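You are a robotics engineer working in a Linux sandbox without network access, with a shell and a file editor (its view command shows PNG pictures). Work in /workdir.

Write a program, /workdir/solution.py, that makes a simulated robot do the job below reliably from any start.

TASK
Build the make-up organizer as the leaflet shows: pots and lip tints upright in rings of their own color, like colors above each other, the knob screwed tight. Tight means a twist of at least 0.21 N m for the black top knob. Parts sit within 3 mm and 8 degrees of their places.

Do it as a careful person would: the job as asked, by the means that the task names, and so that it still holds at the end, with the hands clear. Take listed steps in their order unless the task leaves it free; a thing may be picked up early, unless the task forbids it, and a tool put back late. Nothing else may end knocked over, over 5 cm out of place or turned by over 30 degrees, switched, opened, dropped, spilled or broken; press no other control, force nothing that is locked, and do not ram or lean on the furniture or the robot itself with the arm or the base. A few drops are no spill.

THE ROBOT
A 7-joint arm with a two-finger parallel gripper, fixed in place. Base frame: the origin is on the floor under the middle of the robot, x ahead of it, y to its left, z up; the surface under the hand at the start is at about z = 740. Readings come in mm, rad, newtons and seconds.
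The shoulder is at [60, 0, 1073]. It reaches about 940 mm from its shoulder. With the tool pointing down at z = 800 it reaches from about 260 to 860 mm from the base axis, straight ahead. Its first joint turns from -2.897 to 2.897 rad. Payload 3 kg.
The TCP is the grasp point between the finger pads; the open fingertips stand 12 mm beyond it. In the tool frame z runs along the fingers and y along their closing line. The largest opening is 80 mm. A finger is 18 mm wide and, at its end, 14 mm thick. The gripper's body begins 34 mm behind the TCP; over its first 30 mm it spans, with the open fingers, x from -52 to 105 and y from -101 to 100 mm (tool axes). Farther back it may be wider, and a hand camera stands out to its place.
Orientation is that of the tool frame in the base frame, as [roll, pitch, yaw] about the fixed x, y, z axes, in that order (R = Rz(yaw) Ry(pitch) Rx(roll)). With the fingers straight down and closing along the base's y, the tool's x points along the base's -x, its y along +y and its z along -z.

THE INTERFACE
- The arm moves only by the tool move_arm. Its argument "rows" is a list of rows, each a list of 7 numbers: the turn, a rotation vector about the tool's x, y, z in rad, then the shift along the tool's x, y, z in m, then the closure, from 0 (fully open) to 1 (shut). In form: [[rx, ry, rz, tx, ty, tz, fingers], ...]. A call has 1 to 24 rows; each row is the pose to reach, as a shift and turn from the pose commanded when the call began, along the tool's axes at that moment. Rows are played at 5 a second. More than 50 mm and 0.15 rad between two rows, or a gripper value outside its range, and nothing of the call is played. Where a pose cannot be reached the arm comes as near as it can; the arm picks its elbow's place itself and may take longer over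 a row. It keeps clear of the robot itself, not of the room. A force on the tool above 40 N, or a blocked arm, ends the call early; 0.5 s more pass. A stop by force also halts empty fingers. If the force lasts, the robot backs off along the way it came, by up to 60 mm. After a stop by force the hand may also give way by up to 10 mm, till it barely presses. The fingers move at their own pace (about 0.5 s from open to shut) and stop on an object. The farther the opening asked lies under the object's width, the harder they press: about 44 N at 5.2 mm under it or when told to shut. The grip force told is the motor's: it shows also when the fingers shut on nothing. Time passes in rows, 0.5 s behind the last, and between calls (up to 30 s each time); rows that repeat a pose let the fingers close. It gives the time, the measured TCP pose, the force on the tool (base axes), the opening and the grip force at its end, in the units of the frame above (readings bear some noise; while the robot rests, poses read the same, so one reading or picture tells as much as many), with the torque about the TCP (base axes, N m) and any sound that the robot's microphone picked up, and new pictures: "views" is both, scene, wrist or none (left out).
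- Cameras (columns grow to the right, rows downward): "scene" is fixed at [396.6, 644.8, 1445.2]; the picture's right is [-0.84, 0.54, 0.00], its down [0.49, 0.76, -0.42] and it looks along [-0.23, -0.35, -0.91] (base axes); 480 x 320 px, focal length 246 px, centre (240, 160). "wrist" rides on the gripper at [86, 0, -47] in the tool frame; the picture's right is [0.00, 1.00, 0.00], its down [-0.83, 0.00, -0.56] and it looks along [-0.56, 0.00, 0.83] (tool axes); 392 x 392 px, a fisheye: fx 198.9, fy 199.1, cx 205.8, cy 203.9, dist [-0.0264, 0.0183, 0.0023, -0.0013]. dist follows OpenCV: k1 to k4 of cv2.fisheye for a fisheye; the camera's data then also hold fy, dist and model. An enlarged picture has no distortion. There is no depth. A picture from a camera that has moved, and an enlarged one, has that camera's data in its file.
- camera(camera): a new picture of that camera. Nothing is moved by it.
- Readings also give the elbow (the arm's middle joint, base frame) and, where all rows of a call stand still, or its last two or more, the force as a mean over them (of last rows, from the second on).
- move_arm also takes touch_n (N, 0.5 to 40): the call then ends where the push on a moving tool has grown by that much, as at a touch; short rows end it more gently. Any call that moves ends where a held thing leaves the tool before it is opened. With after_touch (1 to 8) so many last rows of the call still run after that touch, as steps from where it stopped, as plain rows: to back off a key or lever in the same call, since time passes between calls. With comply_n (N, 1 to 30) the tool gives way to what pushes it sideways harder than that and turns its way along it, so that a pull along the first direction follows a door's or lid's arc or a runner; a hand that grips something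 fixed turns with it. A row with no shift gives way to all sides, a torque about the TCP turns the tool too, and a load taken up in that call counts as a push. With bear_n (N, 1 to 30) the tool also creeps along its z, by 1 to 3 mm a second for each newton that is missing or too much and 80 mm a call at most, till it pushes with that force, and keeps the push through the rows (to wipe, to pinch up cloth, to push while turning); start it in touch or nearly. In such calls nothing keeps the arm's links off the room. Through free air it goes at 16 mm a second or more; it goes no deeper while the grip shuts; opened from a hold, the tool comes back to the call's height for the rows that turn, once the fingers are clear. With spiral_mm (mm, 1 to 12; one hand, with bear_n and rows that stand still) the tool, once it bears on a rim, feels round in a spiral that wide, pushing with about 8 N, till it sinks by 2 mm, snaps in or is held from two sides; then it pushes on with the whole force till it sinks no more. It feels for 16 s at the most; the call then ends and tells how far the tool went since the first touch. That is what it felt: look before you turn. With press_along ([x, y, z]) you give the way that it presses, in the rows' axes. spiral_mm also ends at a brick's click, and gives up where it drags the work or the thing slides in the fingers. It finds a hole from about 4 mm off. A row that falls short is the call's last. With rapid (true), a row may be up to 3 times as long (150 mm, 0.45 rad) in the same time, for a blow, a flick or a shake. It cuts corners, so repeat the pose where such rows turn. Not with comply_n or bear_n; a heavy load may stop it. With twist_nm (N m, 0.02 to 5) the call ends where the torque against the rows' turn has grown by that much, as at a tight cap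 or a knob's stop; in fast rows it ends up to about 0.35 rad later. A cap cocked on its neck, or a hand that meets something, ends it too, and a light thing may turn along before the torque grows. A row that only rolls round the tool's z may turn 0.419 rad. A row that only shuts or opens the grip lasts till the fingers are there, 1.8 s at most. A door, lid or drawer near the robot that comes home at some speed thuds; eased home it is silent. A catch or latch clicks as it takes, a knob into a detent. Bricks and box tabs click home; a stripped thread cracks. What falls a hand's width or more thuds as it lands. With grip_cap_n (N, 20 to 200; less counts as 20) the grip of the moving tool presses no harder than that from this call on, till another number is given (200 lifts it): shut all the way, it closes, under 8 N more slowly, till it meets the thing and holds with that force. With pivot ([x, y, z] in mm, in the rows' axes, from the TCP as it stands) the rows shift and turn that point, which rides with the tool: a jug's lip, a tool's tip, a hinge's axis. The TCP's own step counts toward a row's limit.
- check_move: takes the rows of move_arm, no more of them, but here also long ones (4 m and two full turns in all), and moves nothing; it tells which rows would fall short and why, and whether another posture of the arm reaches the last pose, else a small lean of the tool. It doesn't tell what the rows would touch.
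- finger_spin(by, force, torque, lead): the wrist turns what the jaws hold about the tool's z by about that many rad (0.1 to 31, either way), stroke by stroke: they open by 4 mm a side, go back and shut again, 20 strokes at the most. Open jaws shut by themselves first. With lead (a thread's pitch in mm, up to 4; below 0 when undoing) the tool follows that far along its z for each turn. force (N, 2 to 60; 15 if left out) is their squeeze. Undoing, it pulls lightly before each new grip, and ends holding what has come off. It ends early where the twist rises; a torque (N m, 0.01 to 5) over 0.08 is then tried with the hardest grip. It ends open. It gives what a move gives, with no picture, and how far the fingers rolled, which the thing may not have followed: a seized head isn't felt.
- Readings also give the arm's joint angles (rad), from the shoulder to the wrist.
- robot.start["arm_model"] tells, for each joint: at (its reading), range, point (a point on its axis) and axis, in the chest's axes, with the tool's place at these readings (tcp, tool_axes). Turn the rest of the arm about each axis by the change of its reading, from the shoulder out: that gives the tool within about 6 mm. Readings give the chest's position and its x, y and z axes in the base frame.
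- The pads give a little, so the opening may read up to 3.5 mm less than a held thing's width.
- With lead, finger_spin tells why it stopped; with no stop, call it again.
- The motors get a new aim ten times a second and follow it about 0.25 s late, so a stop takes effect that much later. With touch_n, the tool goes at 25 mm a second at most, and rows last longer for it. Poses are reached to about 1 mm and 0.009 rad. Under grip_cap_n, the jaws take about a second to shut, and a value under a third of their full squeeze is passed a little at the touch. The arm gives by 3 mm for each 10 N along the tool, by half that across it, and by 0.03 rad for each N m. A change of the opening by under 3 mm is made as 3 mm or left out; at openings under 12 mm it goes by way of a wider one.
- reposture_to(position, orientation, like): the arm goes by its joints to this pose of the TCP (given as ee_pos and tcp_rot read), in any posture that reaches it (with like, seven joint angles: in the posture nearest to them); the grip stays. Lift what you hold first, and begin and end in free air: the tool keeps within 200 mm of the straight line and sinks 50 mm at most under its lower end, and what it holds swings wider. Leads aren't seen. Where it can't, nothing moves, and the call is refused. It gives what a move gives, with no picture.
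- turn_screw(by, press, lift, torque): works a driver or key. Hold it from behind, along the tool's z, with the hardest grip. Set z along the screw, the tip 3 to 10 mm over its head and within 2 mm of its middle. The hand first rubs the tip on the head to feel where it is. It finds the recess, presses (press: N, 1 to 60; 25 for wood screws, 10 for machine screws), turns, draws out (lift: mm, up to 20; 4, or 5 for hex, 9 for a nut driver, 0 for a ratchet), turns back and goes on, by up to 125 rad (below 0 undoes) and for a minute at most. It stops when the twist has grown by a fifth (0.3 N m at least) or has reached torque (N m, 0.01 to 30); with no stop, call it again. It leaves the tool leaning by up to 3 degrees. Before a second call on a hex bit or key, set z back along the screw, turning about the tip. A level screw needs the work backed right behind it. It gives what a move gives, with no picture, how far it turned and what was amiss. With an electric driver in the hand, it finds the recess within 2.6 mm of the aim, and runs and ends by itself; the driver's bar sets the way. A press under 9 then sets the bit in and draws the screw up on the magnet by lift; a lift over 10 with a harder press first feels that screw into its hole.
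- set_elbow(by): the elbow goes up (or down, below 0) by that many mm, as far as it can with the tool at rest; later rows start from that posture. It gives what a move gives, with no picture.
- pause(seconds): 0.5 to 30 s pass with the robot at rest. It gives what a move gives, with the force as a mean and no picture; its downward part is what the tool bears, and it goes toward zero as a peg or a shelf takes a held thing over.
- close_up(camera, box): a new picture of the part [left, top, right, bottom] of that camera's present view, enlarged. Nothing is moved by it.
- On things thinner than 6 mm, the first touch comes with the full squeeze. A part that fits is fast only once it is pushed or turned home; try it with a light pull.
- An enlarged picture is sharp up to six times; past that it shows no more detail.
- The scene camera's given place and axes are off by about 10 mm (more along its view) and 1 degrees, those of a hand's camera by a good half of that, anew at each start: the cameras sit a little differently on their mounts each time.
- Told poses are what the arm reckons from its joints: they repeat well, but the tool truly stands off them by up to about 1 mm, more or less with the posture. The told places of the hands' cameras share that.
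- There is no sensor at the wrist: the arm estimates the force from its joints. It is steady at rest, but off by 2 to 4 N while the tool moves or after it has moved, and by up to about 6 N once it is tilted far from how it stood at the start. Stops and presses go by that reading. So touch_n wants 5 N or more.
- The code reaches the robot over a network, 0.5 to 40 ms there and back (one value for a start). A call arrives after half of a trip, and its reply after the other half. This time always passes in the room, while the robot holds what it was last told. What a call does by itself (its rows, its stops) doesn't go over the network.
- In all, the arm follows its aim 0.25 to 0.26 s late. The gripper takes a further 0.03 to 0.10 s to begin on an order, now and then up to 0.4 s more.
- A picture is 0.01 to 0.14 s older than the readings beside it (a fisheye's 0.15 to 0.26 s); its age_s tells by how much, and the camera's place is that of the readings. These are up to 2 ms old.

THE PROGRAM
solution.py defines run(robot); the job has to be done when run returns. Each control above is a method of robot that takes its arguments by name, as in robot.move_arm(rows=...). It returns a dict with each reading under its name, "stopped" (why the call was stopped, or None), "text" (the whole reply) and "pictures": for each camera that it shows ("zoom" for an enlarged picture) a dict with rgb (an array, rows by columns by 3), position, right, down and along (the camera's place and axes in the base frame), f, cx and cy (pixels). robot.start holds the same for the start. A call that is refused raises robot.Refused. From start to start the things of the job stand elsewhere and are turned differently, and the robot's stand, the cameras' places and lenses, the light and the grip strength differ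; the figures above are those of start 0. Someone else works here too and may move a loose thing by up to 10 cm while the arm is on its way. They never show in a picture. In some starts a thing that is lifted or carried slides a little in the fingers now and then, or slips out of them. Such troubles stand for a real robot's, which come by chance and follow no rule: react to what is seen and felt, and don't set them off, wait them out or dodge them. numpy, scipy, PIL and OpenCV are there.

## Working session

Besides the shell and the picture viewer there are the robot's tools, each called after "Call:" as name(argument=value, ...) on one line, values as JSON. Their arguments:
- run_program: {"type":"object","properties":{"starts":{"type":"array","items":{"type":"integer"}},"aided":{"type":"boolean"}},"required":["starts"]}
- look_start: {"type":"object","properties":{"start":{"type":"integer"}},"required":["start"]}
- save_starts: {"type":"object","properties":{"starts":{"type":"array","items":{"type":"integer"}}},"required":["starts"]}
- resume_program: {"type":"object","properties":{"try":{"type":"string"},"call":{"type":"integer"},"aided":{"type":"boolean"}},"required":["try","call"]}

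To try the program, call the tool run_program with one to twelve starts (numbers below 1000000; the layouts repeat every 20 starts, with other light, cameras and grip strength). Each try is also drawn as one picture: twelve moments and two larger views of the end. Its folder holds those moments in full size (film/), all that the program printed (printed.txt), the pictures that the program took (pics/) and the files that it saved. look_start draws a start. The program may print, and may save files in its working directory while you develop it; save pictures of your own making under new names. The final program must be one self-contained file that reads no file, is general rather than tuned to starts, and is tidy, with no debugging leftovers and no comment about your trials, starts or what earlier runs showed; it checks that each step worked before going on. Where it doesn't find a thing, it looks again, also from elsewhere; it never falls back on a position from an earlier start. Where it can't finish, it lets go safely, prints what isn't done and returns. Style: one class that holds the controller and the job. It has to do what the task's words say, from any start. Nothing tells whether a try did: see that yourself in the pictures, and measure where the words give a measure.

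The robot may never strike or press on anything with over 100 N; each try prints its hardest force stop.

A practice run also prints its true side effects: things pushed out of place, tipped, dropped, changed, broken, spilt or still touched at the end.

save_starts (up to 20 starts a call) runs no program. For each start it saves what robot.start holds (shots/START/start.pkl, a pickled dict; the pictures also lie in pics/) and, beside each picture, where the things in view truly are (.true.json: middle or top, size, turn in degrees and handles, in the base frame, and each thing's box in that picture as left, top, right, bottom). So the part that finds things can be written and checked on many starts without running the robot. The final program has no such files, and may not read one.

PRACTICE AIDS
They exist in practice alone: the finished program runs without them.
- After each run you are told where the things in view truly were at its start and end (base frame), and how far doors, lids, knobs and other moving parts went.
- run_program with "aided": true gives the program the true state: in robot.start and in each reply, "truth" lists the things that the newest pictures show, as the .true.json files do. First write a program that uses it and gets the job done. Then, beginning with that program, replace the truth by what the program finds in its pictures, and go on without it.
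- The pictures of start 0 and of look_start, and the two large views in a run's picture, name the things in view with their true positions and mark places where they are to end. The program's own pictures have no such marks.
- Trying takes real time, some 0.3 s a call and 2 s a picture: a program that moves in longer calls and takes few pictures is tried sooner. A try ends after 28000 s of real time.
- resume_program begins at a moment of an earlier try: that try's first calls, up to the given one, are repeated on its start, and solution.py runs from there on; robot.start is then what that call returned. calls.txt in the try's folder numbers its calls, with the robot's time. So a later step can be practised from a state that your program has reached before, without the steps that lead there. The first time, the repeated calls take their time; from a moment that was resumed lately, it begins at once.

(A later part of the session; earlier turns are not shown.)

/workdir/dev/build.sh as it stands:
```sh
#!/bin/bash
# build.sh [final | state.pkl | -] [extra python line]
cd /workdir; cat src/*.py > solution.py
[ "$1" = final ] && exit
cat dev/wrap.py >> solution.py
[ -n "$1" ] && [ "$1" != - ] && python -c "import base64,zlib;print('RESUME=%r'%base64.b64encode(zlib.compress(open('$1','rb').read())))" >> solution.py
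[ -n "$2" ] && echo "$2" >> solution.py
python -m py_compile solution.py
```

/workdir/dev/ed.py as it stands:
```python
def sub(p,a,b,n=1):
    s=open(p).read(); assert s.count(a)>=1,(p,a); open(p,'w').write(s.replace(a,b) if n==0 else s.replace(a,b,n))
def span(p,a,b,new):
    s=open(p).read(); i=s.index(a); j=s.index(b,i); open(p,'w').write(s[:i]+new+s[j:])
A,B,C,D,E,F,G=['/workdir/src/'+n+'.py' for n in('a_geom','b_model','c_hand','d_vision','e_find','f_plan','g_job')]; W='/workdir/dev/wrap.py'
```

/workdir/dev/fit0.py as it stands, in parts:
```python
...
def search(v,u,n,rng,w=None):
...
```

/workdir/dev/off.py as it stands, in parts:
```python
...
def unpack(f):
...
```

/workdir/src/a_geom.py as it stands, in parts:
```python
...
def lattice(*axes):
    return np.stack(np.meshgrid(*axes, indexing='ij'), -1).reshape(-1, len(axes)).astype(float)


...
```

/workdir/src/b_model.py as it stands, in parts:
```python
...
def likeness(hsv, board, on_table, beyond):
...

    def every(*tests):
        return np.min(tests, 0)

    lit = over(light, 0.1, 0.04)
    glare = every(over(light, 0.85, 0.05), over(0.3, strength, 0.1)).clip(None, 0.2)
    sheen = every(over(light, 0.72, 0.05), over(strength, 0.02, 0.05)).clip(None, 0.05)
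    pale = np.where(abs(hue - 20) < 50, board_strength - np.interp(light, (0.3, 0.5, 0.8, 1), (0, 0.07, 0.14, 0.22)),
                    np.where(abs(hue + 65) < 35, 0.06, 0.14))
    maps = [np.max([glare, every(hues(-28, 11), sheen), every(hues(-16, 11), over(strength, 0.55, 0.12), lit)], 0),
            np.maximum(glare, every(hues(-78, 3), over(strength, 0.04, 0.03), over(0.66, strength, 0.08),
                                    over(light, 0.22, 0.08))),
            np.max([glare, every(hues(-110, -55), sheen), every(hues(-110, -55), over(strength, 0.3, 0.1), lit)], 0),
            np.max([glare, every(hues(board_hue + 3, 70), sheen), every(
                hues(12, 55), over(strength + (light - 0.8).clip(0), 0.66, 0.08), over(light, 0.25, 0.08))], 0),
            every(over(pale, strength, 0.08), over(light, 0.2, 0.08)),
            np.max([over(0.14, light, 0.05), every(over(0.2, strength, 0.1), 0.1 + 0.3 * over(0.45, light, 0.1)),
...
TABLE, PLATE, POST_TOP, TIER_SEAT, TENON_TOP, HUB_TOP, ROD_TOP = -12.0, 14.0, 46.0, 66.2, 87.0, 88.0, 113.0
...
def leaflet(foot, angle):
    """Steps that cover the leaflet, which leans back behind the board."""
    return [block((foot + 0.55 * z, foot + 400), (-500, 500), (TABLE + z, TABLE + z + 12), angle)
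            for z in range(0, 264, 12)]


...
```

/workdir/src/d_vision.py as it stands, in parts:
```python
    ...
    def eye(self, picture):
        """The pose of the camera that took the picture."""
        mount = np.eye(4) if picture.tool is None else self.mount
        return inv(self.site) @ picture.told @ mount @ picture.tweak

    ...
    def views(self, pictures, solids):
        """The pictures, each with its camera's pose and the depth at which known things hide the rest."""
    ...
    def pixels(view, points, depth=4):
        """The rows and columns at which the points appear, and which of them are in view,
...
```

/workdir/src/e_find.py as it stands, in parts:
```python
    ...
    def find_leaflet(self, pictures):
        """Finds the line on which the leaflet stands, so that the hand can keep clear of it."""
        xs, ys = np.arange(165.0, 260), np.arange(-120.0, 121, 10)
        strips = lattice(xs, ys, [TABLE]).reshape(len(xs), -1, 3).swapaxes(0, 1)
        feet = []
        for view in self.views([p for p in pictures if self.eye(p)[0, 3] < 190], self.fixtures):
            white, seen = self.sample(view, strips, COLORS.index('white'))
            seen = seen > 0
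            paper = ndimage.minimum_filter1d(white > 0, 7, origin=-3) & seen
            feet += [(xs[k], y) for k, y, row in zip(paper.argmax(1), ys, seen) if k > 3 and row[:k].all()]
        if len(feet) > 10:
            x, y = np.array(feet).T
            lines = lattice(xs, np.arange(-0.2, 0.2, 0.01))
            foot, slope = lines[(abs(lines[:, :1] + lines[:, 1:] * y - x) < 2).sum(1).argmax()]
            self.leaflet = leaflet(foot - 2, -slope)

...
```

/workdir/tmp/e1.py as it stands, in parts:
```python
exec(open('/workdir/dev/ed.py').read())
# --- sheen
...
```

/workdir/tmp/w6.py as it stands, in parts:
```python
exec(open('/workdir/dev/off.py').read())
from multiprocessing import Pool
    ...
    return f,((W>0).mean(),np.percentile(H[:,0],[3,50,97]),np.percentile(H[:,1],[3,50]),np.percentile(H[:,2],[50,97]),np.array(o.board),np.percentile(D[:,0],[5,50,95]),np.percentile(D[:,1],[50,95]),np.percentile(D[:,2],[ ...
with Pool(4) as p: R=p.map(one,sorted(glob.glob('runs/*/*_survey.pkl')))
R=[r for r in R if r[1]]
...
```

```bash
cd /workdir && python - <<'E'
exec(open('/workdir/dev/ed.py').read())
sub(B,"np.where(abs(hue + 65) < 35, 0.06, 0.14))","np.where(abs(hue + 65) < 35, 0.06, np.interp(board_strength, (0.38, 0.5), (0.14, 0.06))))")
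E
cat > tmp/w7.py <<'E'
exec(open('/workdir/dev/off.py').read())
from multiprocessing import Pool
def vote(feet,xs):
    x,y=np.array(feet).T; lines=lattice(xs,np.arange(-0.2,0.2,0.01)); n=(abs(lines[:,:1]+lines[:,1:]*y-x)<2).sum(1); k=n.argmax()
    far=abs(lines[:,0]-lines[k,0])>12
    return f'{lines[k,0]-2:.0f}/{-lines[k,1]:.2f} n{n[k]}/{len(x)} 2nd {n[far].max()}'
def one(f):
    o,P,d=unpack(f); out=[]
    o.find_leaflet(P); lf=o.leaflet[0]; out.append(f'{lf[0]-lf[3]:.0f}/{lf[2]:.2f}')
    xs, ys = np.arange(165.0, 260), np.arange(-120.0, 121, 10)
    strips = lattice(xs, ys, [TABLE]).reshape(len(xs), -1, 3).swapaxes(0, 1)
    V=o.views([p for p in P if o.eye(p)[0, 3] < 190], o.fixtures)
    for wt in((1,0,0),(1,1,0)):
        feet=[]
        for view in V:
            v,u,seen=o.pixels(view,strips)
            steps=ndimage.gaussian_filter1d(view.lab[v,u]@wt,2.5,order=1)*ndimage.minimum_filter1d(seen,11)
            feet+=[(xs[row.argmax()],y) for row,y in zip(steps,ys) if row.max()>1]
        out.append(vote(feet,xs))
    feet=[]
    for view in V:
        v,u,seen=o.pixels(view,strips)
        steps=ndimage.gaussian_filter1d(view.lab[v,u,:2],2.5,1,order=1).min(2)*ndimage.minimum_filter1d(seen,11)
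        feet+=[(xs[row.argmax()],y) for row,y in zip(steps,ys) if row.max()>.5]
    out.append(vote(feet,xs))
    return f,out
with Pool(2) as p: R=p.map(one,sorted(glob.glob('runs/*/*_survey.pkl')))
import re
R.sort(key=lambda r:int(re.search(r'start(\d+)',r[0])[1])%20)
for f,r in R: print(f[14:17],' | '.join(r))
E
OMP_NUM_THREADS=1 timeout 570 python tmp/w7.py; ls shots | wc -l; ls shots | sort -n | tr '\n' ' ' | cut -c1-700
```

```text
0/0 207/-0.03 | 212/-0.06 n74/173 2nd 20 | 211/-0.07 n72/175 2nd 18 | 207/-0.04 n77/146 2nd 19
0/0 206/-0.04 | 209/-0.04 n75/179 2nd 21 | 209/-0.04 n76/179 2nd 19 | 205/-0.04 n80/151 2nd 19
100 206/-0.05 | 210/-0.04 n111/178 2nd 24 | 210/-0.04 n113/181 2nd 25 | 208/-0.04 n112/151 2nd 23
120 207/-0.04 | 209/-0.04 n77/171 2nd 20 | 209/-0.04 n79/173 2nd 19 | 208/-0.05 n94/154 2nd 19
140 208/-0.04 | 209/-0.04 n99/180 2nd 19 | 209/-0.04 n96/181 2nd 18 | 206/-0.04 n110/157 2nd 19
240 207/-0.04 | 211/-0.04 n90/180 2nd 22 | 210/-0.04 n90/180 2nd 21 | 206/-0.04 n125/162 2nd 21
1/0 208/0.02 | 210/0.03 n92/181 2nd 21 | 210/0.03 n95/179 2nd 23 | 206/0.03 n105/159 2nd 23
121 206/0.03 | 208/0.03 n73/195 2nd 25 | 208/0.03 n74/195 2nd 26 | 207/0.04 n100/169 2nd 23
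161 206/0.03 | 208/0.03 n63/135 2nd 15 | 208/0.03 n68/136 2nd 15 | 206/0.03 n89/126 2nd 15
241 206/0.03 | 208/0.04 n65/156 2nd 17 | 208/0.03 n68/155 2nd 17 | 205/0.03 n92/145 2nd 16
22/ 204/-0.02 | 204/-0.02 n62/151 2nd 18 | 204/-0.02 n69/152 2nd 18 | 202/-0.02 n76/142 2nd 20
122 204/-0.01 | 208/-0.03 n66/132 2nd 15 | 208/-0.03 n66/133 2nd 16 | 202/-0.02 n80/129 2nd 15
162 203/-0.01 | 205/-0.01 n68/136 2nd 17 | 205/-0.01 n70/140 2nd 16 | 204/-0.03 n97/136 2nd 17
23/ 197/0.02 | 198/0.03 n114/194 2nd 22 | 198/0.03 n115/195 2nd 23 | 196/0.01 n110/177 2nd 23
3/0 198/0.02 | 200/0.02 n106/194 2nd 28 | 199/0.01 n106/196 2nd 26 | 196/0.02 n104/172 2nd 25
3/0 197/0.02 | 199/0.01 n109/196 2nd 23 | 199/0.01 n109/197 2nd 23 | 196/0.02 n107/179 2nd 29
163 196/0.02 | 198/0.01 n76/147 2nd 19 | 197/0.02 n79/146 2nd 19 | 195/0.02 n89/136 2nd 20
124 217/0.07 | 220/0.07 n89/146 2nd 16 | 219/0.07 n88/145 2nd 16 | 216/0.06 n100/121 2nd 16
144 217/0.07 | 219/0.06 n81/149 2nd 19 | 219/0.06 n82/148 2nd 18 | 217/0.06 n94/131 2nd 21
244 217/0.07 | 219/0.07 n80/155 2nd 19 | 219/0.07 n80/153 2nd 18 | 217/0.07 n89/128 2nd 17
304 217/0.07 | 219/0.07 n80/123 2nd 20 | 219/0.07 n82/124 2nd 21 | 217/0.07 n88/102 2nd 19
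5/0 218/-0.04 | 220/-0.04 n100/197 2nd 18 | 220/-0.04 n95/200 2nd 21 | 216/-0.04 n119/182 2nd 23
165 219/-0.04 | 219/-0.04 n102/180 2nd 24 | 219/-0.04 n107/179 2nd 24 | 217/-0.04 n105/157 2nd 19
106 217/-0.06 | 221/-0.06 n87/159 2nd 18 | 220/-0.06 n87/156 2nd 18 | 217/-0.05 n105/142 2nd 18
6/0 216/-0.05 | 219/-0.06 n106/180 2nd 21 | 219/-0.06 n105/179 2nd 19 | 216/-0.06 n127/169 2nd 21
166 214/-0.04 | 220/-0.06 n72/153 2nd 17 | 220/-0.06 n73/149 2nd 17 | 216/-0.07 n91/142 2nd 17
226 215/-0.04 | 221/-0.06 n63/141 2nd 17 | 221/-0.06 n61/139 2nd 18 | 215/-0.04 n65/131 2nd 16
246 218/-0.06 | 218/-0.05 n61/151 2nd 16 | 218/-0.05 n63/151 2nd 16 | 214/-0.05 n83/144 2nd 19
7/0 216/0.03 | 219/0.03 n105/180 2nd 20 | 218/0.03 n111/184 2nd 22 | 216/0.01 n117/173 2nd 24
127 217/0.03 | 218/0.03 n116/207 2nd 27 | 218/0.02 n117/207 2nd 27 | 215/0.03 n118/175 2nd 20
167 215/0.04 | 220/0.02 n76/177 2nd 25 | 220/0.02 n76/180 2nd 24 | 217/0.02 n87/152 2nd 23
227 216/0.03 | 218/0.03 n114/203 2nd 25 | 217/0.03 n114/204 2nd 27 | 215/0.03 n143/191 2nd 25
28/ 222/-0.08 | 223/-0.08 n61/139 2nd 20 | 223/-0.08 n62/139 2nd 19 | 221/-0.09 n62/126 2nd 16
28/ 222/-0.08 | 223/-0.08 n62/138 2nd 16 | 223/-0.08 n63/136 2nd 16 | 221/-0.09 n66/123 2nd 16
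28/ 222/-0.08 | 223/-0.08 n62/139 2nd 17 | 223/-0.08 n61/138 2nd 17 | 224/-0.09 n64/127 2nd 15
148 220/-0.07 | 227/-0.09 n56/140 2nd 17 | 227/-0.09 n56/139 2nd 15 | 221/-0.08 n69/119 2nd 15
228 221/-0.08 | 222/-0.09 n52/141 2nd 16 | 222/-0.09 n51/142 2nd 17 | 222/-0.09 n77/116 2nd 13
129 212/-0.02 | 217/-0.03 n73/159 2nd 18 | 217/-0.03 n73/157 2nd 17 | 211/-0.03 n77/139 2nd 18
149 214/-0.03 | 214/-0.03 n100/163 2nd 19 | 214/-0.03 n106/163 2nd 20 | 212/-0.03 n111/140 2nd 19
229 213/-0.02 | 214/-0.02 n96/175 2nd 22 | 214/-0.02 n97/174 2nd 22 | 211/-0.02 n93/154 2nd 20
10/ 195/0.06 | 198/0.04 n93/174 2nd 24 | 198/0.04 n96/175 2nd 24 | 196/0.04 n114/142 2nd 24
130 195/0.04 | 198/0.05 n89/192 2nd 21 | 198/0.05 n93/194 2nd 21 | 196/0.04 n104/163 2nd 18
230 196/0.04 | 198/0.05 n84/199 2nd 27 | 198/0.04 n87/200 2nd 27 | 195/0.04 n93/154 2nd 19
111 206/-0.03 | 208/-0.03 n119/163 2nd 17 | 208/-0.03 n118/162 2nd 18 | 205/-0.03 n110/149 2nd 20
11/ 206/-0.03 | 210/-0.04 n101/207 2nd 21 | 210/-0.04 n100/207 2nd 21 | 206/-0.03 n112/196 2nd 24
131 207/-0.02 | 208/-0.02 n92/184 2nd 18 | 208/-0.02 n91/185 2nd 19 | 205/-0.02 n95/167 2nd 18
151 206/-0.02 | 207/-0.02 n80/169 2nd 17 | 207/-0.02 n87/170 2nd 19 | 205/-0.02 n90/159 2nd 18
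231 205/-0.02 | 207/-0.02 n85/170 2nd 18 | 207/-0.02 n84/170 2nd 18 | 205/-0.03 n95/154 2nd 21
112 192/-0.00 | 194/-0.01 n95/154 2nd 22 | 194/-0.01 n94/154 2nd 22 | 191/-0.01 n98/134 2nd 17
12/ 191/0.01 | 194/0.01 n67/152 2nd 21 | 194/-0.01 n67/151 2nd 19 | 192/-0.01 n82/129 2nd 19
232 192/0.01 | 193/0.01 n70/163 2nd 21 | 193/-0.00 n73/162 2nd 20 | 192/-0.01 n91/143 2nd 17
133 199/0.05 | 203/0.04 n68/169 2nd 20 | 198/0.05 n68/168 2nd 26 | 198/0.06 n87/158 2nd 19
233 198/0.05 | 200/0.04 n81/207 2nd 23 | 200/0.06 n86/210 2nd 24 | 197/0.05 n135/174 2nd 26
134 182/0.02 | 186/0.01 n80/166 2nd 17 | 186/0.01 n82/168 2nd 17 | 181/0.02 n100/132 2nd 18
234 182/0.02 | 187/0.01 n80/166 2nd 19 | 187/0.01 n80/168 2nd 20 | 182/0.01 n92/141 2nd 18
115 210/0.02 | 214/0.01 n83/157 2nd 18 | 213/0.01 n87/159 2nd 19 | 211/0.02 n93/134 2nd 18
135 211/0.02 | 216/0.01 n66/143 2nd 16 | 216/0.01 n67/145 2nd 17 | 210/0.02 n79/134 2nd 15
235 210/0.02 | 215/0.01 n71/151 2nd 17 | 215/0.01 n75/150 2nd 17 | 211/0.01 n101/141 2nd 16
136 212/-0.09 | 219/-0.10 n66/146 2nd 14 | 219/-0.11 n68/144 2nd 16 | 215/-0.11 n78/135 2nd 15
236 212/-0.09 | 219/-0.09 n63/162 2nd 14 | 219/-0.09 n63/159 2nd 17 | 215/-0.11 n80/151 2nd 15
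117 187/-0.03 | 189/-0.03 n117/194 2nd 21 | 189/-0.03 n120/193 2nd 24 | 186/-0.03 n118/159 2nd 18
157 186/-0.03 | 188/-0.03 n105/191 2nd 26 | 188/-0.03 n109/192 2nd 25 | 186/-0.03 n116/154 2nd 22
237 187/-0.03 | 189/-0.03 n91/204 2nd 25 | 188/-0.03 n102/206 2nd 28 | 186/-0.03 n107/159 2nd 21
18/ 200/0.06 | 205/0.06 n65/143 2nd 17 | 204/0.07 n65/143 2nd 18 | 201/0.06 n82/126 2nd 16
238 201/0.06 | 206/0.05 n79/143 2nd 18 | 205/0.06 n81/143 2nd 23 | 203/0.06 n95/126 2nd 17
119 217/-0.05 | 220/-0.04 n87/157 2nd 18 | 220/-0.04 n86/157 2nd 18 | 217/-0.05 n101/139 2nd 21
19/ 220/-0.04 | 221/-0.04 n91/198 2nd 17 | 221/-0.04 n95/197 2nd 16 | 219/-0.06 n103/168 2nd 21
239 217/-0.03 | 222/-0.04 n63/138 2nd 16 | 221/-0.03 n63/137 2nd 16 | 217/-0.04 n80/123 2nd 17
40
0 1 2 3 4 5 6 7 8 9 10 11 12 13 14 15 16 17 18 19 100 101 102 103 104 105 106 107 108 109 110 111 112 113 114 115 116 117 118 119 
```

```bash
cd /workdir && python - <<'E'
exec(open('/workdir/dev/ed.py').read())
span(E,'        """Finds the line on which the leaflet stands','        if len(feet) > 10:\n',
'''        """Finds the line on which the leaflet stands, so that the hand can keep clear of it.
        There the view turns lighter and less green."""
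        xs, ys = np.arange(165.0, 260), np.arange(-120.0, 121, 10)
        strips = lattice(xs, ys, [TABLE]).reshape(len(xs), -1, 3).swapaxes(0, 1)
        feet = []
        for view in self.views([p for p in pictures if self.eye(p)[0, 3] < 190], self.fixtures):
            v, u, seen = self.pixels(view, strips)
            steps = ndimage.gaussian_filter1d(view.lab[v, u, :2], 2.5, 1, order=1).min(2)
            steps *= ndimage.minimum_filter1d(seen, 11)
            feet += [(xs[row.argmax()], y) for row, y in zip(steps, ys) if row.max() > 0.5]
''')
E
cat > tmp/w8.py <<'E'
exec(open('/workdir/dev/off.py').read())
for f in sorted(glob.glob('runs/05[4]*/*_survey.pkl')+glob.glob('runs/046*/*_survey.pkl')):
    o,P,d=unpack(f); o.find_leaflet(P); lf=o.leaflet[0]; print(f,f'{lf[0]-lf[3]:.0f}/{lf[2]:.2f}')
E
python tmp/w8.py; dev/build.sh final
```

```text
runs/046_start232/0084_survey.pkl 192/-0.01
runs/046_start233/0090_survey.pkl 197/0.05
runs/046_start234/0084_survey.pkl 182/0.01
runs/046_start235/0083_survey.pkl 211/0.01
runs/046_start236/0083_survey.pkl 212/-0.11
runs/046_start237/0088_survey.pkl 186/-0.03
runs/054_start304/0089_survey.pkl 216/0.07
```

Call:
save_starts(starts=[1000,1001,1002,1003,1004,1005,1006,1007,1008,1009,1010,1011,1012,1013,1014,1015,1016,1017,1018,1019])

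```text
shots/1000: start.pkl, pics/000_scene.true.json, pics/000_wrist.true.json
shots/1001: start.pkl, pics/000_scene.true.json, pics/000_wrist.true.json
shots/1002: start.pkl, pics/000_scene.true.json, pics/000_wrist.true.json
shots/1003: start.pkl, pics/000_scene.true.json, pics/000_wrist.true.json
shots/1004: start.pkl, pics/000_scene.true.json, pics/000_wrist.true.json
shots/1005: start.pkl, pics/000_scene.true.json, pics/000_wrist.true.json
shots/1006: start.pkl, pics/000_scene.true.json, pics/000_wrist.true.json
shots/1007: start.pkl, pics/000_scene.true.json, pics/000_wrist.true.json
shots/1008: start.pkl, pics/000_scene.true.json, pics/000_wrist.true.json
shots/1009: start.pkl, pics/000_scene.true.json, pics/000_wrist.true.json
shots/1010: start.pkl, pics/000_scene.true.json, pics/000_wrist.true.json
shots/1011: start.pkl, pics/000_scene.true.json, pics/000_wrist.true.json
shots/1012: start.pkl, pics/000_scene.true.json, pics/000_wrist.true.json
shots/1013: start.pkl, pics/000_scene.true.json, pics/000_wrist.true.json
shots/1014: start.pkl, pics/000_scene.true.json, pics/000_wrist.true.json
shots/1015: start.pkl, pics/000_scene.true.json, pics/000_wrist.true.json
shots/1016: start.pkl, pics/000_scene.true.json, pics/000_wrist.true.json
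shots/1017: start.pkl, pics/000_scene.true.json, pics/000_wrist.true.json
shots/1018: start.pkl, pics/000_scene.true.json, pics/000_wrist.true.json
shots/1019: start.pkl, pics/000_scene.true.json, pics/000_wrist.true.json
```

```bash
cd /workdir && python - <<'E'
import cv2,numpy as np
ims=[cv2.resize(cv2.imread(f'shots/{n}/pics/000_wrist.png'),(260,260)) for n in range(1000,1020)]
cv2.imwrite('tmp/a.png',np.vstack([np.hstack(ims[k:k+5]) for k in range(0,20,5)]))
E
df -h /workdir | tail -1; du -sh runs
```

```text
/dev/vda        252G  4.3G   77G   6% /
2.5G	runs
```

View /workdir/tmp/a.png

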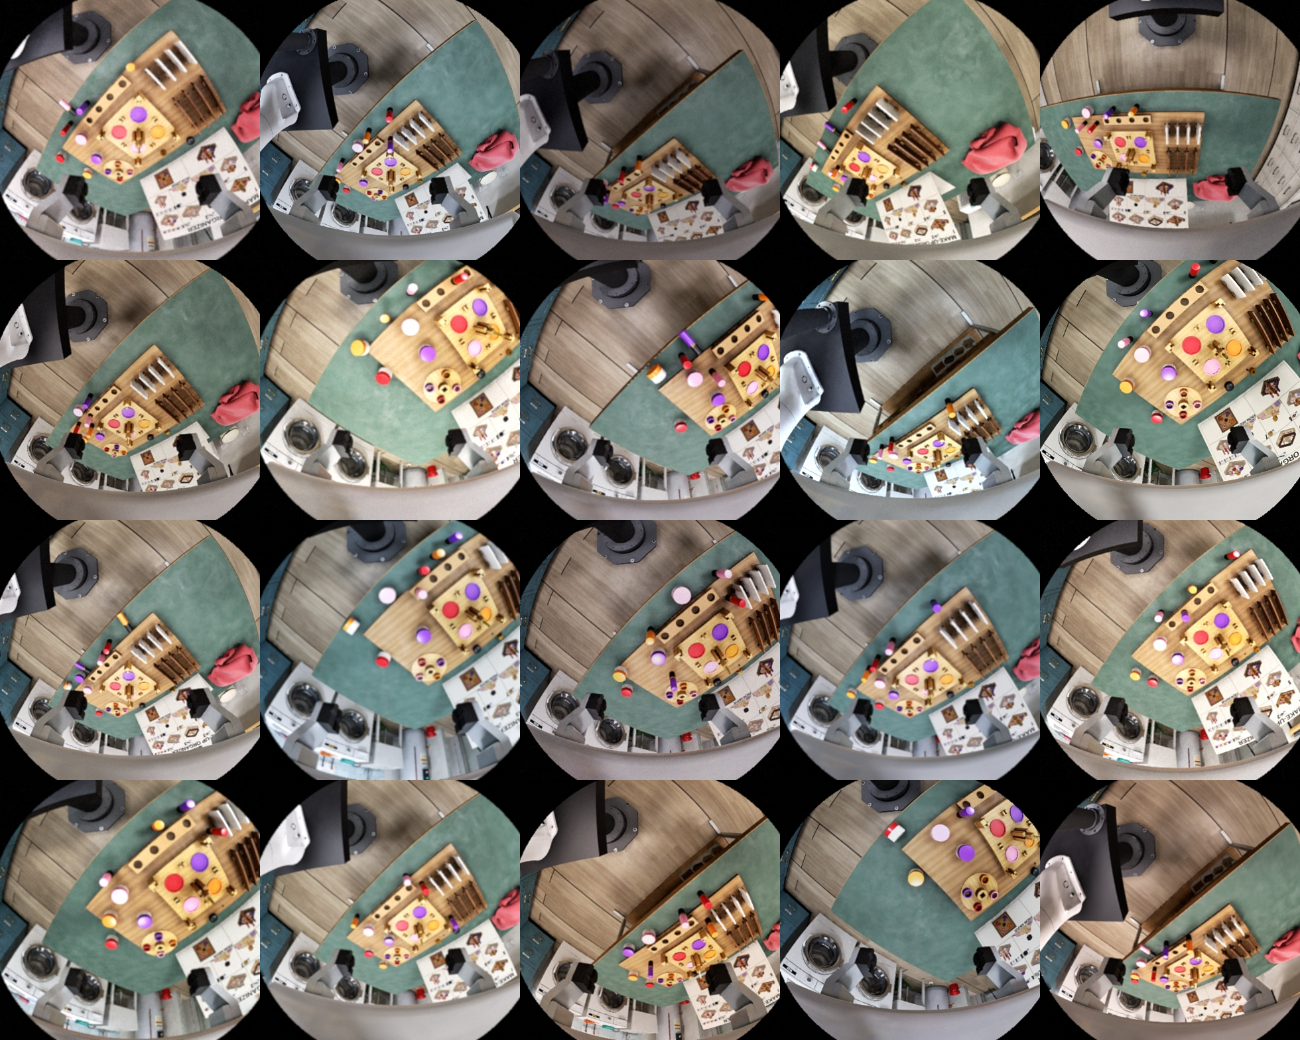

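Call:
save_starts(starts=[1020,1021,1022,1023,1024,1025,1026,1027,1028,1029,1030,1031,1032,1033,1034,1035,1036,1037,1038,1039])

```text
shots/1020: start.pkl, pics/000_scene.true.json, pics/000_wrist.true.json
shots/1021: start.pkl, pics/000_scene.true.json, pics/000_wrist.true.json
shots/1022: start.pkl, pics/000_scene.true.json, pics/000_wrist.true.json
shots/1023: start.pkl, pics/000_scene.true.json, pics/000_wrist.true.json
shots/1024: start.pkl, pics/000_scene.true.json, pics/000_wrist.true.json
shots/1025: start.pkl, pics/000_scene.true.json, pics/000_wrist.true.json
shots/1026: start.pkl, pics/000_scene.true.json, pics/000_wrist.true.json
shots/1027: start.pkl, pics/000_scene.true.json, pics/000_wrist.true.json
shots/1028: start.pkl, pics/000_scene.true.json, pics/000_wrist.true.json
shots/1029: start.pkl, pics/000_scene.true.json, pics/000_wrist.true.json
shots/1030: start.pkl, pics/000_scene.true.json, pics/000_wrist.true.json
shots/1031: start.pkl, pics/000_scene.true.json, pics/000_wrist.true.json
shots/1032: start.pkl, pics/000_scene.true.json, pics/000_wrist.true.json
shots/1033: start.pkl, pics/000_scene.true.json, pics/000_wrist.true.json
shots/1034: start.pkl, pics/000_scene.true.json, pics/000_wrist.true.json
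shots/1035: start.pkl, pics/000_scene.true.json, pics/000_wrist.true.json
shots/1036: start.pkl, pics/000_scene.true.json, pics/000_wrist.true.json
shots/1037: start.pkl, pics/000_scene.true.json, pics/000_wrist.true.json
shots/1038: start.pkl, pics/000_scene.true.json, pics/000_wrist.true.json
shots/1039: start.pkl, pics/000_scene.true.json, pics/000_wrist.true.json
```

Call:
save_starts(starts=[1040,1041,1042,1043,1044,1045,1046,1047,1048,1049,1050,1051,1052,1053,1054,1055,1056,1057,1058,1059])

```text
shots/1040: start.pkl, pics/000_scene.true.json, pics/000_wrist.true.json
shots/1041: start.pkl, pics/000_scene.true.json, pics/000_wrist.true.json
shots/1042: start.pkl, pics/000_scene.true.json, pics/000_wrist.true.json
shots/1043: start.pkl, pics/000_scene.true.json, pics/000_wrist.true.json
shots/1044: start.pkl, pics/000_scene.true.json, pics/000_wrist.true.json
shots/1045: start.pkl, pics/000_scene.true.json, pics/000_wrist.true.json
shots/1046: start.pkl, pics/000_scene.true.json, pics/000_wrist.true.json
shots/1047: start.pkl, pics/000_scene.true.json, pics/000_wrist.true.json
shots/1048: start.pkl, pics/000_scene.true.json, pics/000_wrist.true.json
shots/1049: start.pkl, pics/000_scene.true.json, pics/000_wrist.true.json
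shots/1050: start.pkl, pics/000_scene.true.json, pics/000_wrist.true.json
shots/1051: start.pkl, pics/000_scene.true.json, pics/000_wrist.true.json
shots/1052: start.pkl, pics/000_scene.true.json, pics/000_wrist.true.json
shots/1053: start.pkl, pics/000_scene.true.json, pics/000_wrist.true.json
shots/1054: start.pkl, pics/000_scene.true.json, pics/000_wrist.true.json
shots/1055: start.pkl, pics/000_scene.true.json, pics/000_wrist.true.json
shots/1056: start.pkl, pics/000_scene.true.json, pics/000_wrist.true.json
shots/1057: start.pkl, pics/000_scene.true.json, pics/000_wrist.true.json
shots/1058: start.pkl, pics/000_scene.true.json, pics/000_wrist.true.json
shots/1059: start.pkl, pics/000_scene.true.json, pics/000_wrist.true.json
```

Call:
save_starts(starts=[1060,1061,1062,1063,1064,1065,1066,1067,1068,1069,1070,1071,1072,1073,1074,1075,1076,1077,1078,1079])

```text
shots/1060: start.pkl, pics/000_scene.true.json, pics/000_wrist.true.json
shots/1061: start.pkl, pics/000_scene.true.json, pics/000_wrist.true.json
shots/1062: start.pkl, pics/000_scene.true.json, pics/000_wrist.true.json
shots/1063: start.pkl, pics/000_scene.true.json, pics/000_wrist.true.json
shots/1064: start.pkl, pics/000_scene.true.json, pics/000_wrist.true.json
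shots/1065: start.pkl, pics/000_scene.true.json, pics/000_wrist.true.json
shots/1066: start.pkl, pics/000_scene.true.json, pics/000_wrist.true.json
shots/1067: start.pkl, pics/000_scene.true.json, pics/000_wrist.true.json
shots/1068: start.pkl, pics/000_scene.true.json, pics/000_wrist.true.json
shots/1069: start.pkl, pics/000_scene.true.json, pics/000_wrist.true.json
shots/1070: start.pkl, pics/000_scene.true.json, pics/000_wrist.true.json
shots/1071: start.pkl, pics/000_scene.true.json, pics/000_wrist.true.json
shots/1072: start.pkl, pics/000_scene.true.json, pics/000_wrist.true.json
shots/1073: start.pkl, pics/000_scene.true.json, pics/000_wrist.true.json
shots/1074: start.pkl, pics/000_scene.true.json, pics/000_wrist.true.json
shots/1075: start.pkl, pics/000_scene.true.json, pics/000_wrist.true.json
shots/1076: start.pkl, pics/000_scene.true.json, pics/000_wrist.true.json
shots/1077: start.pkl, pics/000_scene.true.json, pics/000_wrist.true.json
shots/1078: start.pkl, pics/000_scene.true.json, pics/000_wrist.true.json
shots/1079: start.pkl, pics/000_scene.true.json, pics/000_wrist.true.json
```

Call:
save_starts(starts=[1080,1081,1082,1083,1084,1085,1086,1087,1088,1089,1090,1091,1092,1093,1094,1095,1096,1097,1098,1099])

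```text
shots/1080: start.pkl, pics/000_scene.true.json, pics/000_wrist.true.json
shots/1081: start.pkl, pics/000_scene.true.json, pics/000_wrist.true.json
shots/1082: start.pkl, pics/000_scene.true.json, pics/000_wrist.true.json
shots/1083: start.pkl, pics/000_scene.true.json, pics/000_wrist.true.json
shots/1084: start.pkl, pics/000_scene.true.json, pics/000_wrist.true.json
shots/1085: start.pkl, pics/000_scene.true.json, pics/000_wrist.true.json
shots/1086: start.pkl, pics/000_scene.true.json, pics/000_wrist.true.json
shots/1087: start.pkl, pics/000_scene.true.json, pics/000_wrist.true.json
shots/1088: start.pkl, pics/000_scene.true.json, pics/000_wrist.true.json
shots/1089: start.pkl, pics/000_scene.true.json, pics/000_wrist.true.json
shots/1090: start.pkl, pics/000_scene.true.json, pics/000_wrist.true.json
shots/1091: start.pkl, pics/000_scene.true.json, pics/000_wrist.true.json
shots/1092: start.pkl, pics/000_scene.true.json, pics/000_wrist.true.json
shots/1093: start.pkl, pics/000_scene.true.json, pics/000_wrist.true.json
shots/1094: start.pkl, pics/000_scene.true.json, pics/000_wrist.true.json
shots/1095: start.pkl, pics/000_scene.true.json, pics/000_wrist.true.json
shots/1096: start.pkl, pics/000_scene.true.json, pics/000_wrist.true.json
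shots/1097: start.pkl, pics/000_scene.true.json, pics/000_wrist.true.json
shots/1098: start.pkl, pics/000_scene.true.json, pics/000_wrist.true.json
shots/1099: start.pkl, pics/000_scene.true.json, pics/000_wrist.true.json
```

Call:
save_starts(starts=[1100,1101,1102,1103,1104,1105,1106,1107,1108,1109,1110,1111,1112,1113,1114,1115,1116,1117,1118,1119])

```text
shots/1100: start.pkl, pics/000_scene.true.json, pics/000_wrist.true.json
shots/1101: start.pkl, pics/000_scene.true.json, pics/000_wrist.true.json
shots/1102: start.pkl, pics/000_scene.true.json, pics/000_wrist.true.json
shots/1103: start.pkl, pics/000_scene.true.json, pics/000_wrist.true.json
shots/1104: start.pkl, pics/000_scene.true.json, pics/000_wrist.true.json
shots/1105: start.pkl, pics/000_scene.true.json, pics/000_wrist.true.json
shots/1106: start.pkl, pics/000_scene.true.json, pics/000_wrist.true.json
shots/1107: start.pkl, pics/000_scene.true.json, pics/000_wrist.true.json
shots/1108: start.pkl, pics/000_scene.true.json, pics/000_wrist.true.json
shots/1109: start.pkl, pics/000_scene.true.json, pics/000_wrist.true.json
shots/1110: start.pkl, pics/000_scene.true.json, pics/000_wrist.true.json
shots/1111: start.pkl, pics/000_scene.true.json, pics/000_wrist.true.json
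shots/1112: start.pkl, pics/000_scene.true.json, pics/000_wrist.true.json
shots/1113: start.pkl, pics/000_scene.true.json, pics/000_wrist.true.json
shots/1114: start.pkl, pics/000_scene.true.json, pics/000_wrist.true.json
shots/1115: start.pkl, pics/000_scene.true.json, pics/000_wrist.true.json
shots/1116: start.pkl, pics/000_scene.true.json, pics/000_wrist.true.json
shots/1117: start.pkl, pics/000_scene.true.json, pics/000_wrist.true.json
shots/1118: start.pkl, pics/000_scene.true.json, pics/000_wrist.true.json
shots/1119: start.pkl, pics/000_scene.true.json, pics/000_wrist.true.json
```

Call:
save_starts(starts=[1120,1121,1122,1123,1124,1125,1126,1127,1128,1129,1130,1131,1132,1133,1134,1135,1136,1137,1138,304])

```text
shots/1120: start.pkl, pics/000_scene.true.json, pics/000_wrist.true.json
shots/1121: start.pkl, pics/000_scene.true.json, pics/000_wrist.true.json
shots/1122: start.pkl, pics/000_scene.true.json, pics/000_wrist.true.json
shots/1123: start.pkl, pics/000_scene.true.json, pics/000_wrist.true.json
shots/1124: start.pkl, pics/000_scene.true.json, pics/000_wrist.true.json
shots/1125: start.pkl, pics/000_scene.true.json, pics/000_wrist.true.json
shots/1126: start.pkl, pics/000_scene.true.json, pics/000_wrist.true.json
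shots/1127: start.pkl, pics/000_scene.true.json, pics/000_wrist.true.json
shots/1128: start.pkl, pics/000_scene.true.json, pics/000_wrist.true.json
shots/1129: start.pkl, pics/000_scene.true.json, pics/000_wrist.true.json
shots/1130: start.pkl, pics/000_scene.true.json, pics/000_wrist.true.json
shots/1131: start.pkl, pics/000_scene.true.json, pics/000_wrist.true.json
shots/1132: start.pkl, pics/000_scene.true.json, pics/000_wrist.true.json
shots/1133: start.pkl, pics/000_scene.true.json, pics/000_wrist.true.json
shots/1134: start.pkl, pics/000_scene.true.json, pics/000_wrist.true.json
shots/1135: start.pkl, pics/000_scene.true.json, pics/000_wrist.true.json
shots/1136: start.pkl, pics/000_scene.true.json, pics/000_wrist.true.json
shots/1137: start.pkl, pics/000_scene.true.json, pics/000_wrist.true.json
shots/1138: start.pkl, pics/000_scene.true.json, pics/000_wrist.true.json
shots/304: start.pkl, pics/000_scene.true.json, pics/000_wrist.true.json
```

```bash
cd /workdir && cat > tmp/w9.py <<'E'
import cv2,numpy as np,glob,os
R={}
for d in glob.glob('shots/*'):
    f=d+'/pics/000_wrist.png'
    if not os.path.exists(f): continue
    im=cv2.imread(f)[:,:,::-1].astype(np.float32)/255; hsv=cv2.cvtColor(cv2.GaussianBlur(im,(0,0),1.5),cv2.COLOR_RGB2HSV)
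    m=cv2.erode(((hsv[...,0]>85)&(hsv[...,0]<195)&(hsv[...,1]>.08)&(hsv[...,2]>.2)).astype(np.uint8),np.ones((9,9)))>0
    r,g,b=np.log(np.median(im[m],0)); gr=im.mean(2)
    noise=(gr-cv2.GaussianBlur(gr,(0,0),1))[m].std()/gr[m].mean()
    gx=lambda s:np.percentile(np.hypot(*np.gradient(cv2.GaussianBlur(gr,(0,0),s)))[70:320,70:320],99)
    R[int(d[6:])]=(r-b,g-(r+b)/2,np.median(gr[60:330,60:330]),gx(.6)/gx(2),noise)
K=np.array(sorted(R)); X=np.array([R[k] for k in K])
for l in range(20): X[K%20==l,2:4]-=np.median(X[K%20==l,2:4],0)
Z=(X-X.mean(0))/X.std(0); np.set_printoptions(precision=1,suppress=True)
print('warm green bright sharp noise',len(K)); print(304,Z[K==304])
for j in range(5): o=np.argsort(Z[:,j]); print(j,[(int(K[i]),round(float(Z[i,j]),1)) for i in (*o[:3],*o[-3:])])
for i in np.argsort(-np.linalg.norm(np.c_[Z[:,:3],Z[:,3].clip(None,0),Z[:,4].clip(0)],axis=1))[:22]: print(K[i],K[i]%20,Z[i])
E
python tmp/w9.py
```

```text
warm green bright sharp noise 180
304 [[ 1.7 -1.1 -0.  -0.  -0.8]]
0 [(1035, -2.6), (1076, -2.5), (1008, -2.2), (115, 2.5), (1049, 2.6), (1023, 2.7)]
1 [(1083, -2.6), (1044, -2.5), (1007, -2.1), (1102, 2.1), (1077, 2.1), (1119, 2.8)]
2 [(107, -2.9), (1002, -2.3), (1101, -2.2), (1109, 2.5), (117, 2.6), (1006, 2.9)]
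3 [(1056, -2.0), (1015, -2.0), (5, -2.0), (1057, 2.3), (1046, 2.4), (14, 2.9)]
4 [(1011, -1.2), (1115, -1.1), (1056, -1.1), (1098, 3.5), (1057, 4.9), (14, 6.9)]
14 14 [ 0.5  1.7 -1.5  2.9  6.9]
1057 17 [ 0.8  1.7 -0.4  2.3  4.9]
107 7 [ 1.1 -1.  -2.9 -1.9 -0.8]
1022 2 [ 0.2  2.  -1.6  1.8  2.7]
1098 18 [0.6 0.5 0.6 1.4 3.5]
1085 5 [ 0.1  2.  -0.1  0.1  3. ]
115 15 [ 2.5 -1.2  1.7 -0.1 -0.1]
1119 19 [-1.   2.8 -0.8  1.   1.2]
100 0 [-0.7 -1.4  2.4 -1.3 -0.5]
1024 4 [ 1.3 -1.9  2.  -0.4  0. ]
1006 6 [ 1.  -0.5  2.9 -0.4 -0.3]
1035 15 [-2.6  0.   1.7 -0.1 -0.7]
1095 15 [ 1.4  1.9 -1.4  0.   1.4]
1023 3 [2.7 1.2 0.8 1.6 0.2]
1044 4 [-1.6 -2.5 -0.4 -0.1  0.1]
1020 0 [-1.3 -1.7  1.7 -1.2 -0.3]
1114 14 [-1.7 -0.6 -2.1 -1.   0.1]
1000 0 [ 0.2 -1.4  1.8 -1.8  0.4]
1105 5 [ 0.9  1.9 -1.9 -0.6 -0. ]
1029 9 [-1.4  0.5  1.9 -1.5 -0.9]
1101 1 [ 0.1  0.5 -2.2 -0.1  1.8]
117 17 [-0.6 -1.   2.6  0.8 -0.4]
```

```bash
cd /workdir && rm -rf tmp/src_055 && cp -r src tmp/src_055 && dev/build.sh - "TROUBLES=9; WALL=20000; LIMIT=1400"
```

```text
(no output)
```

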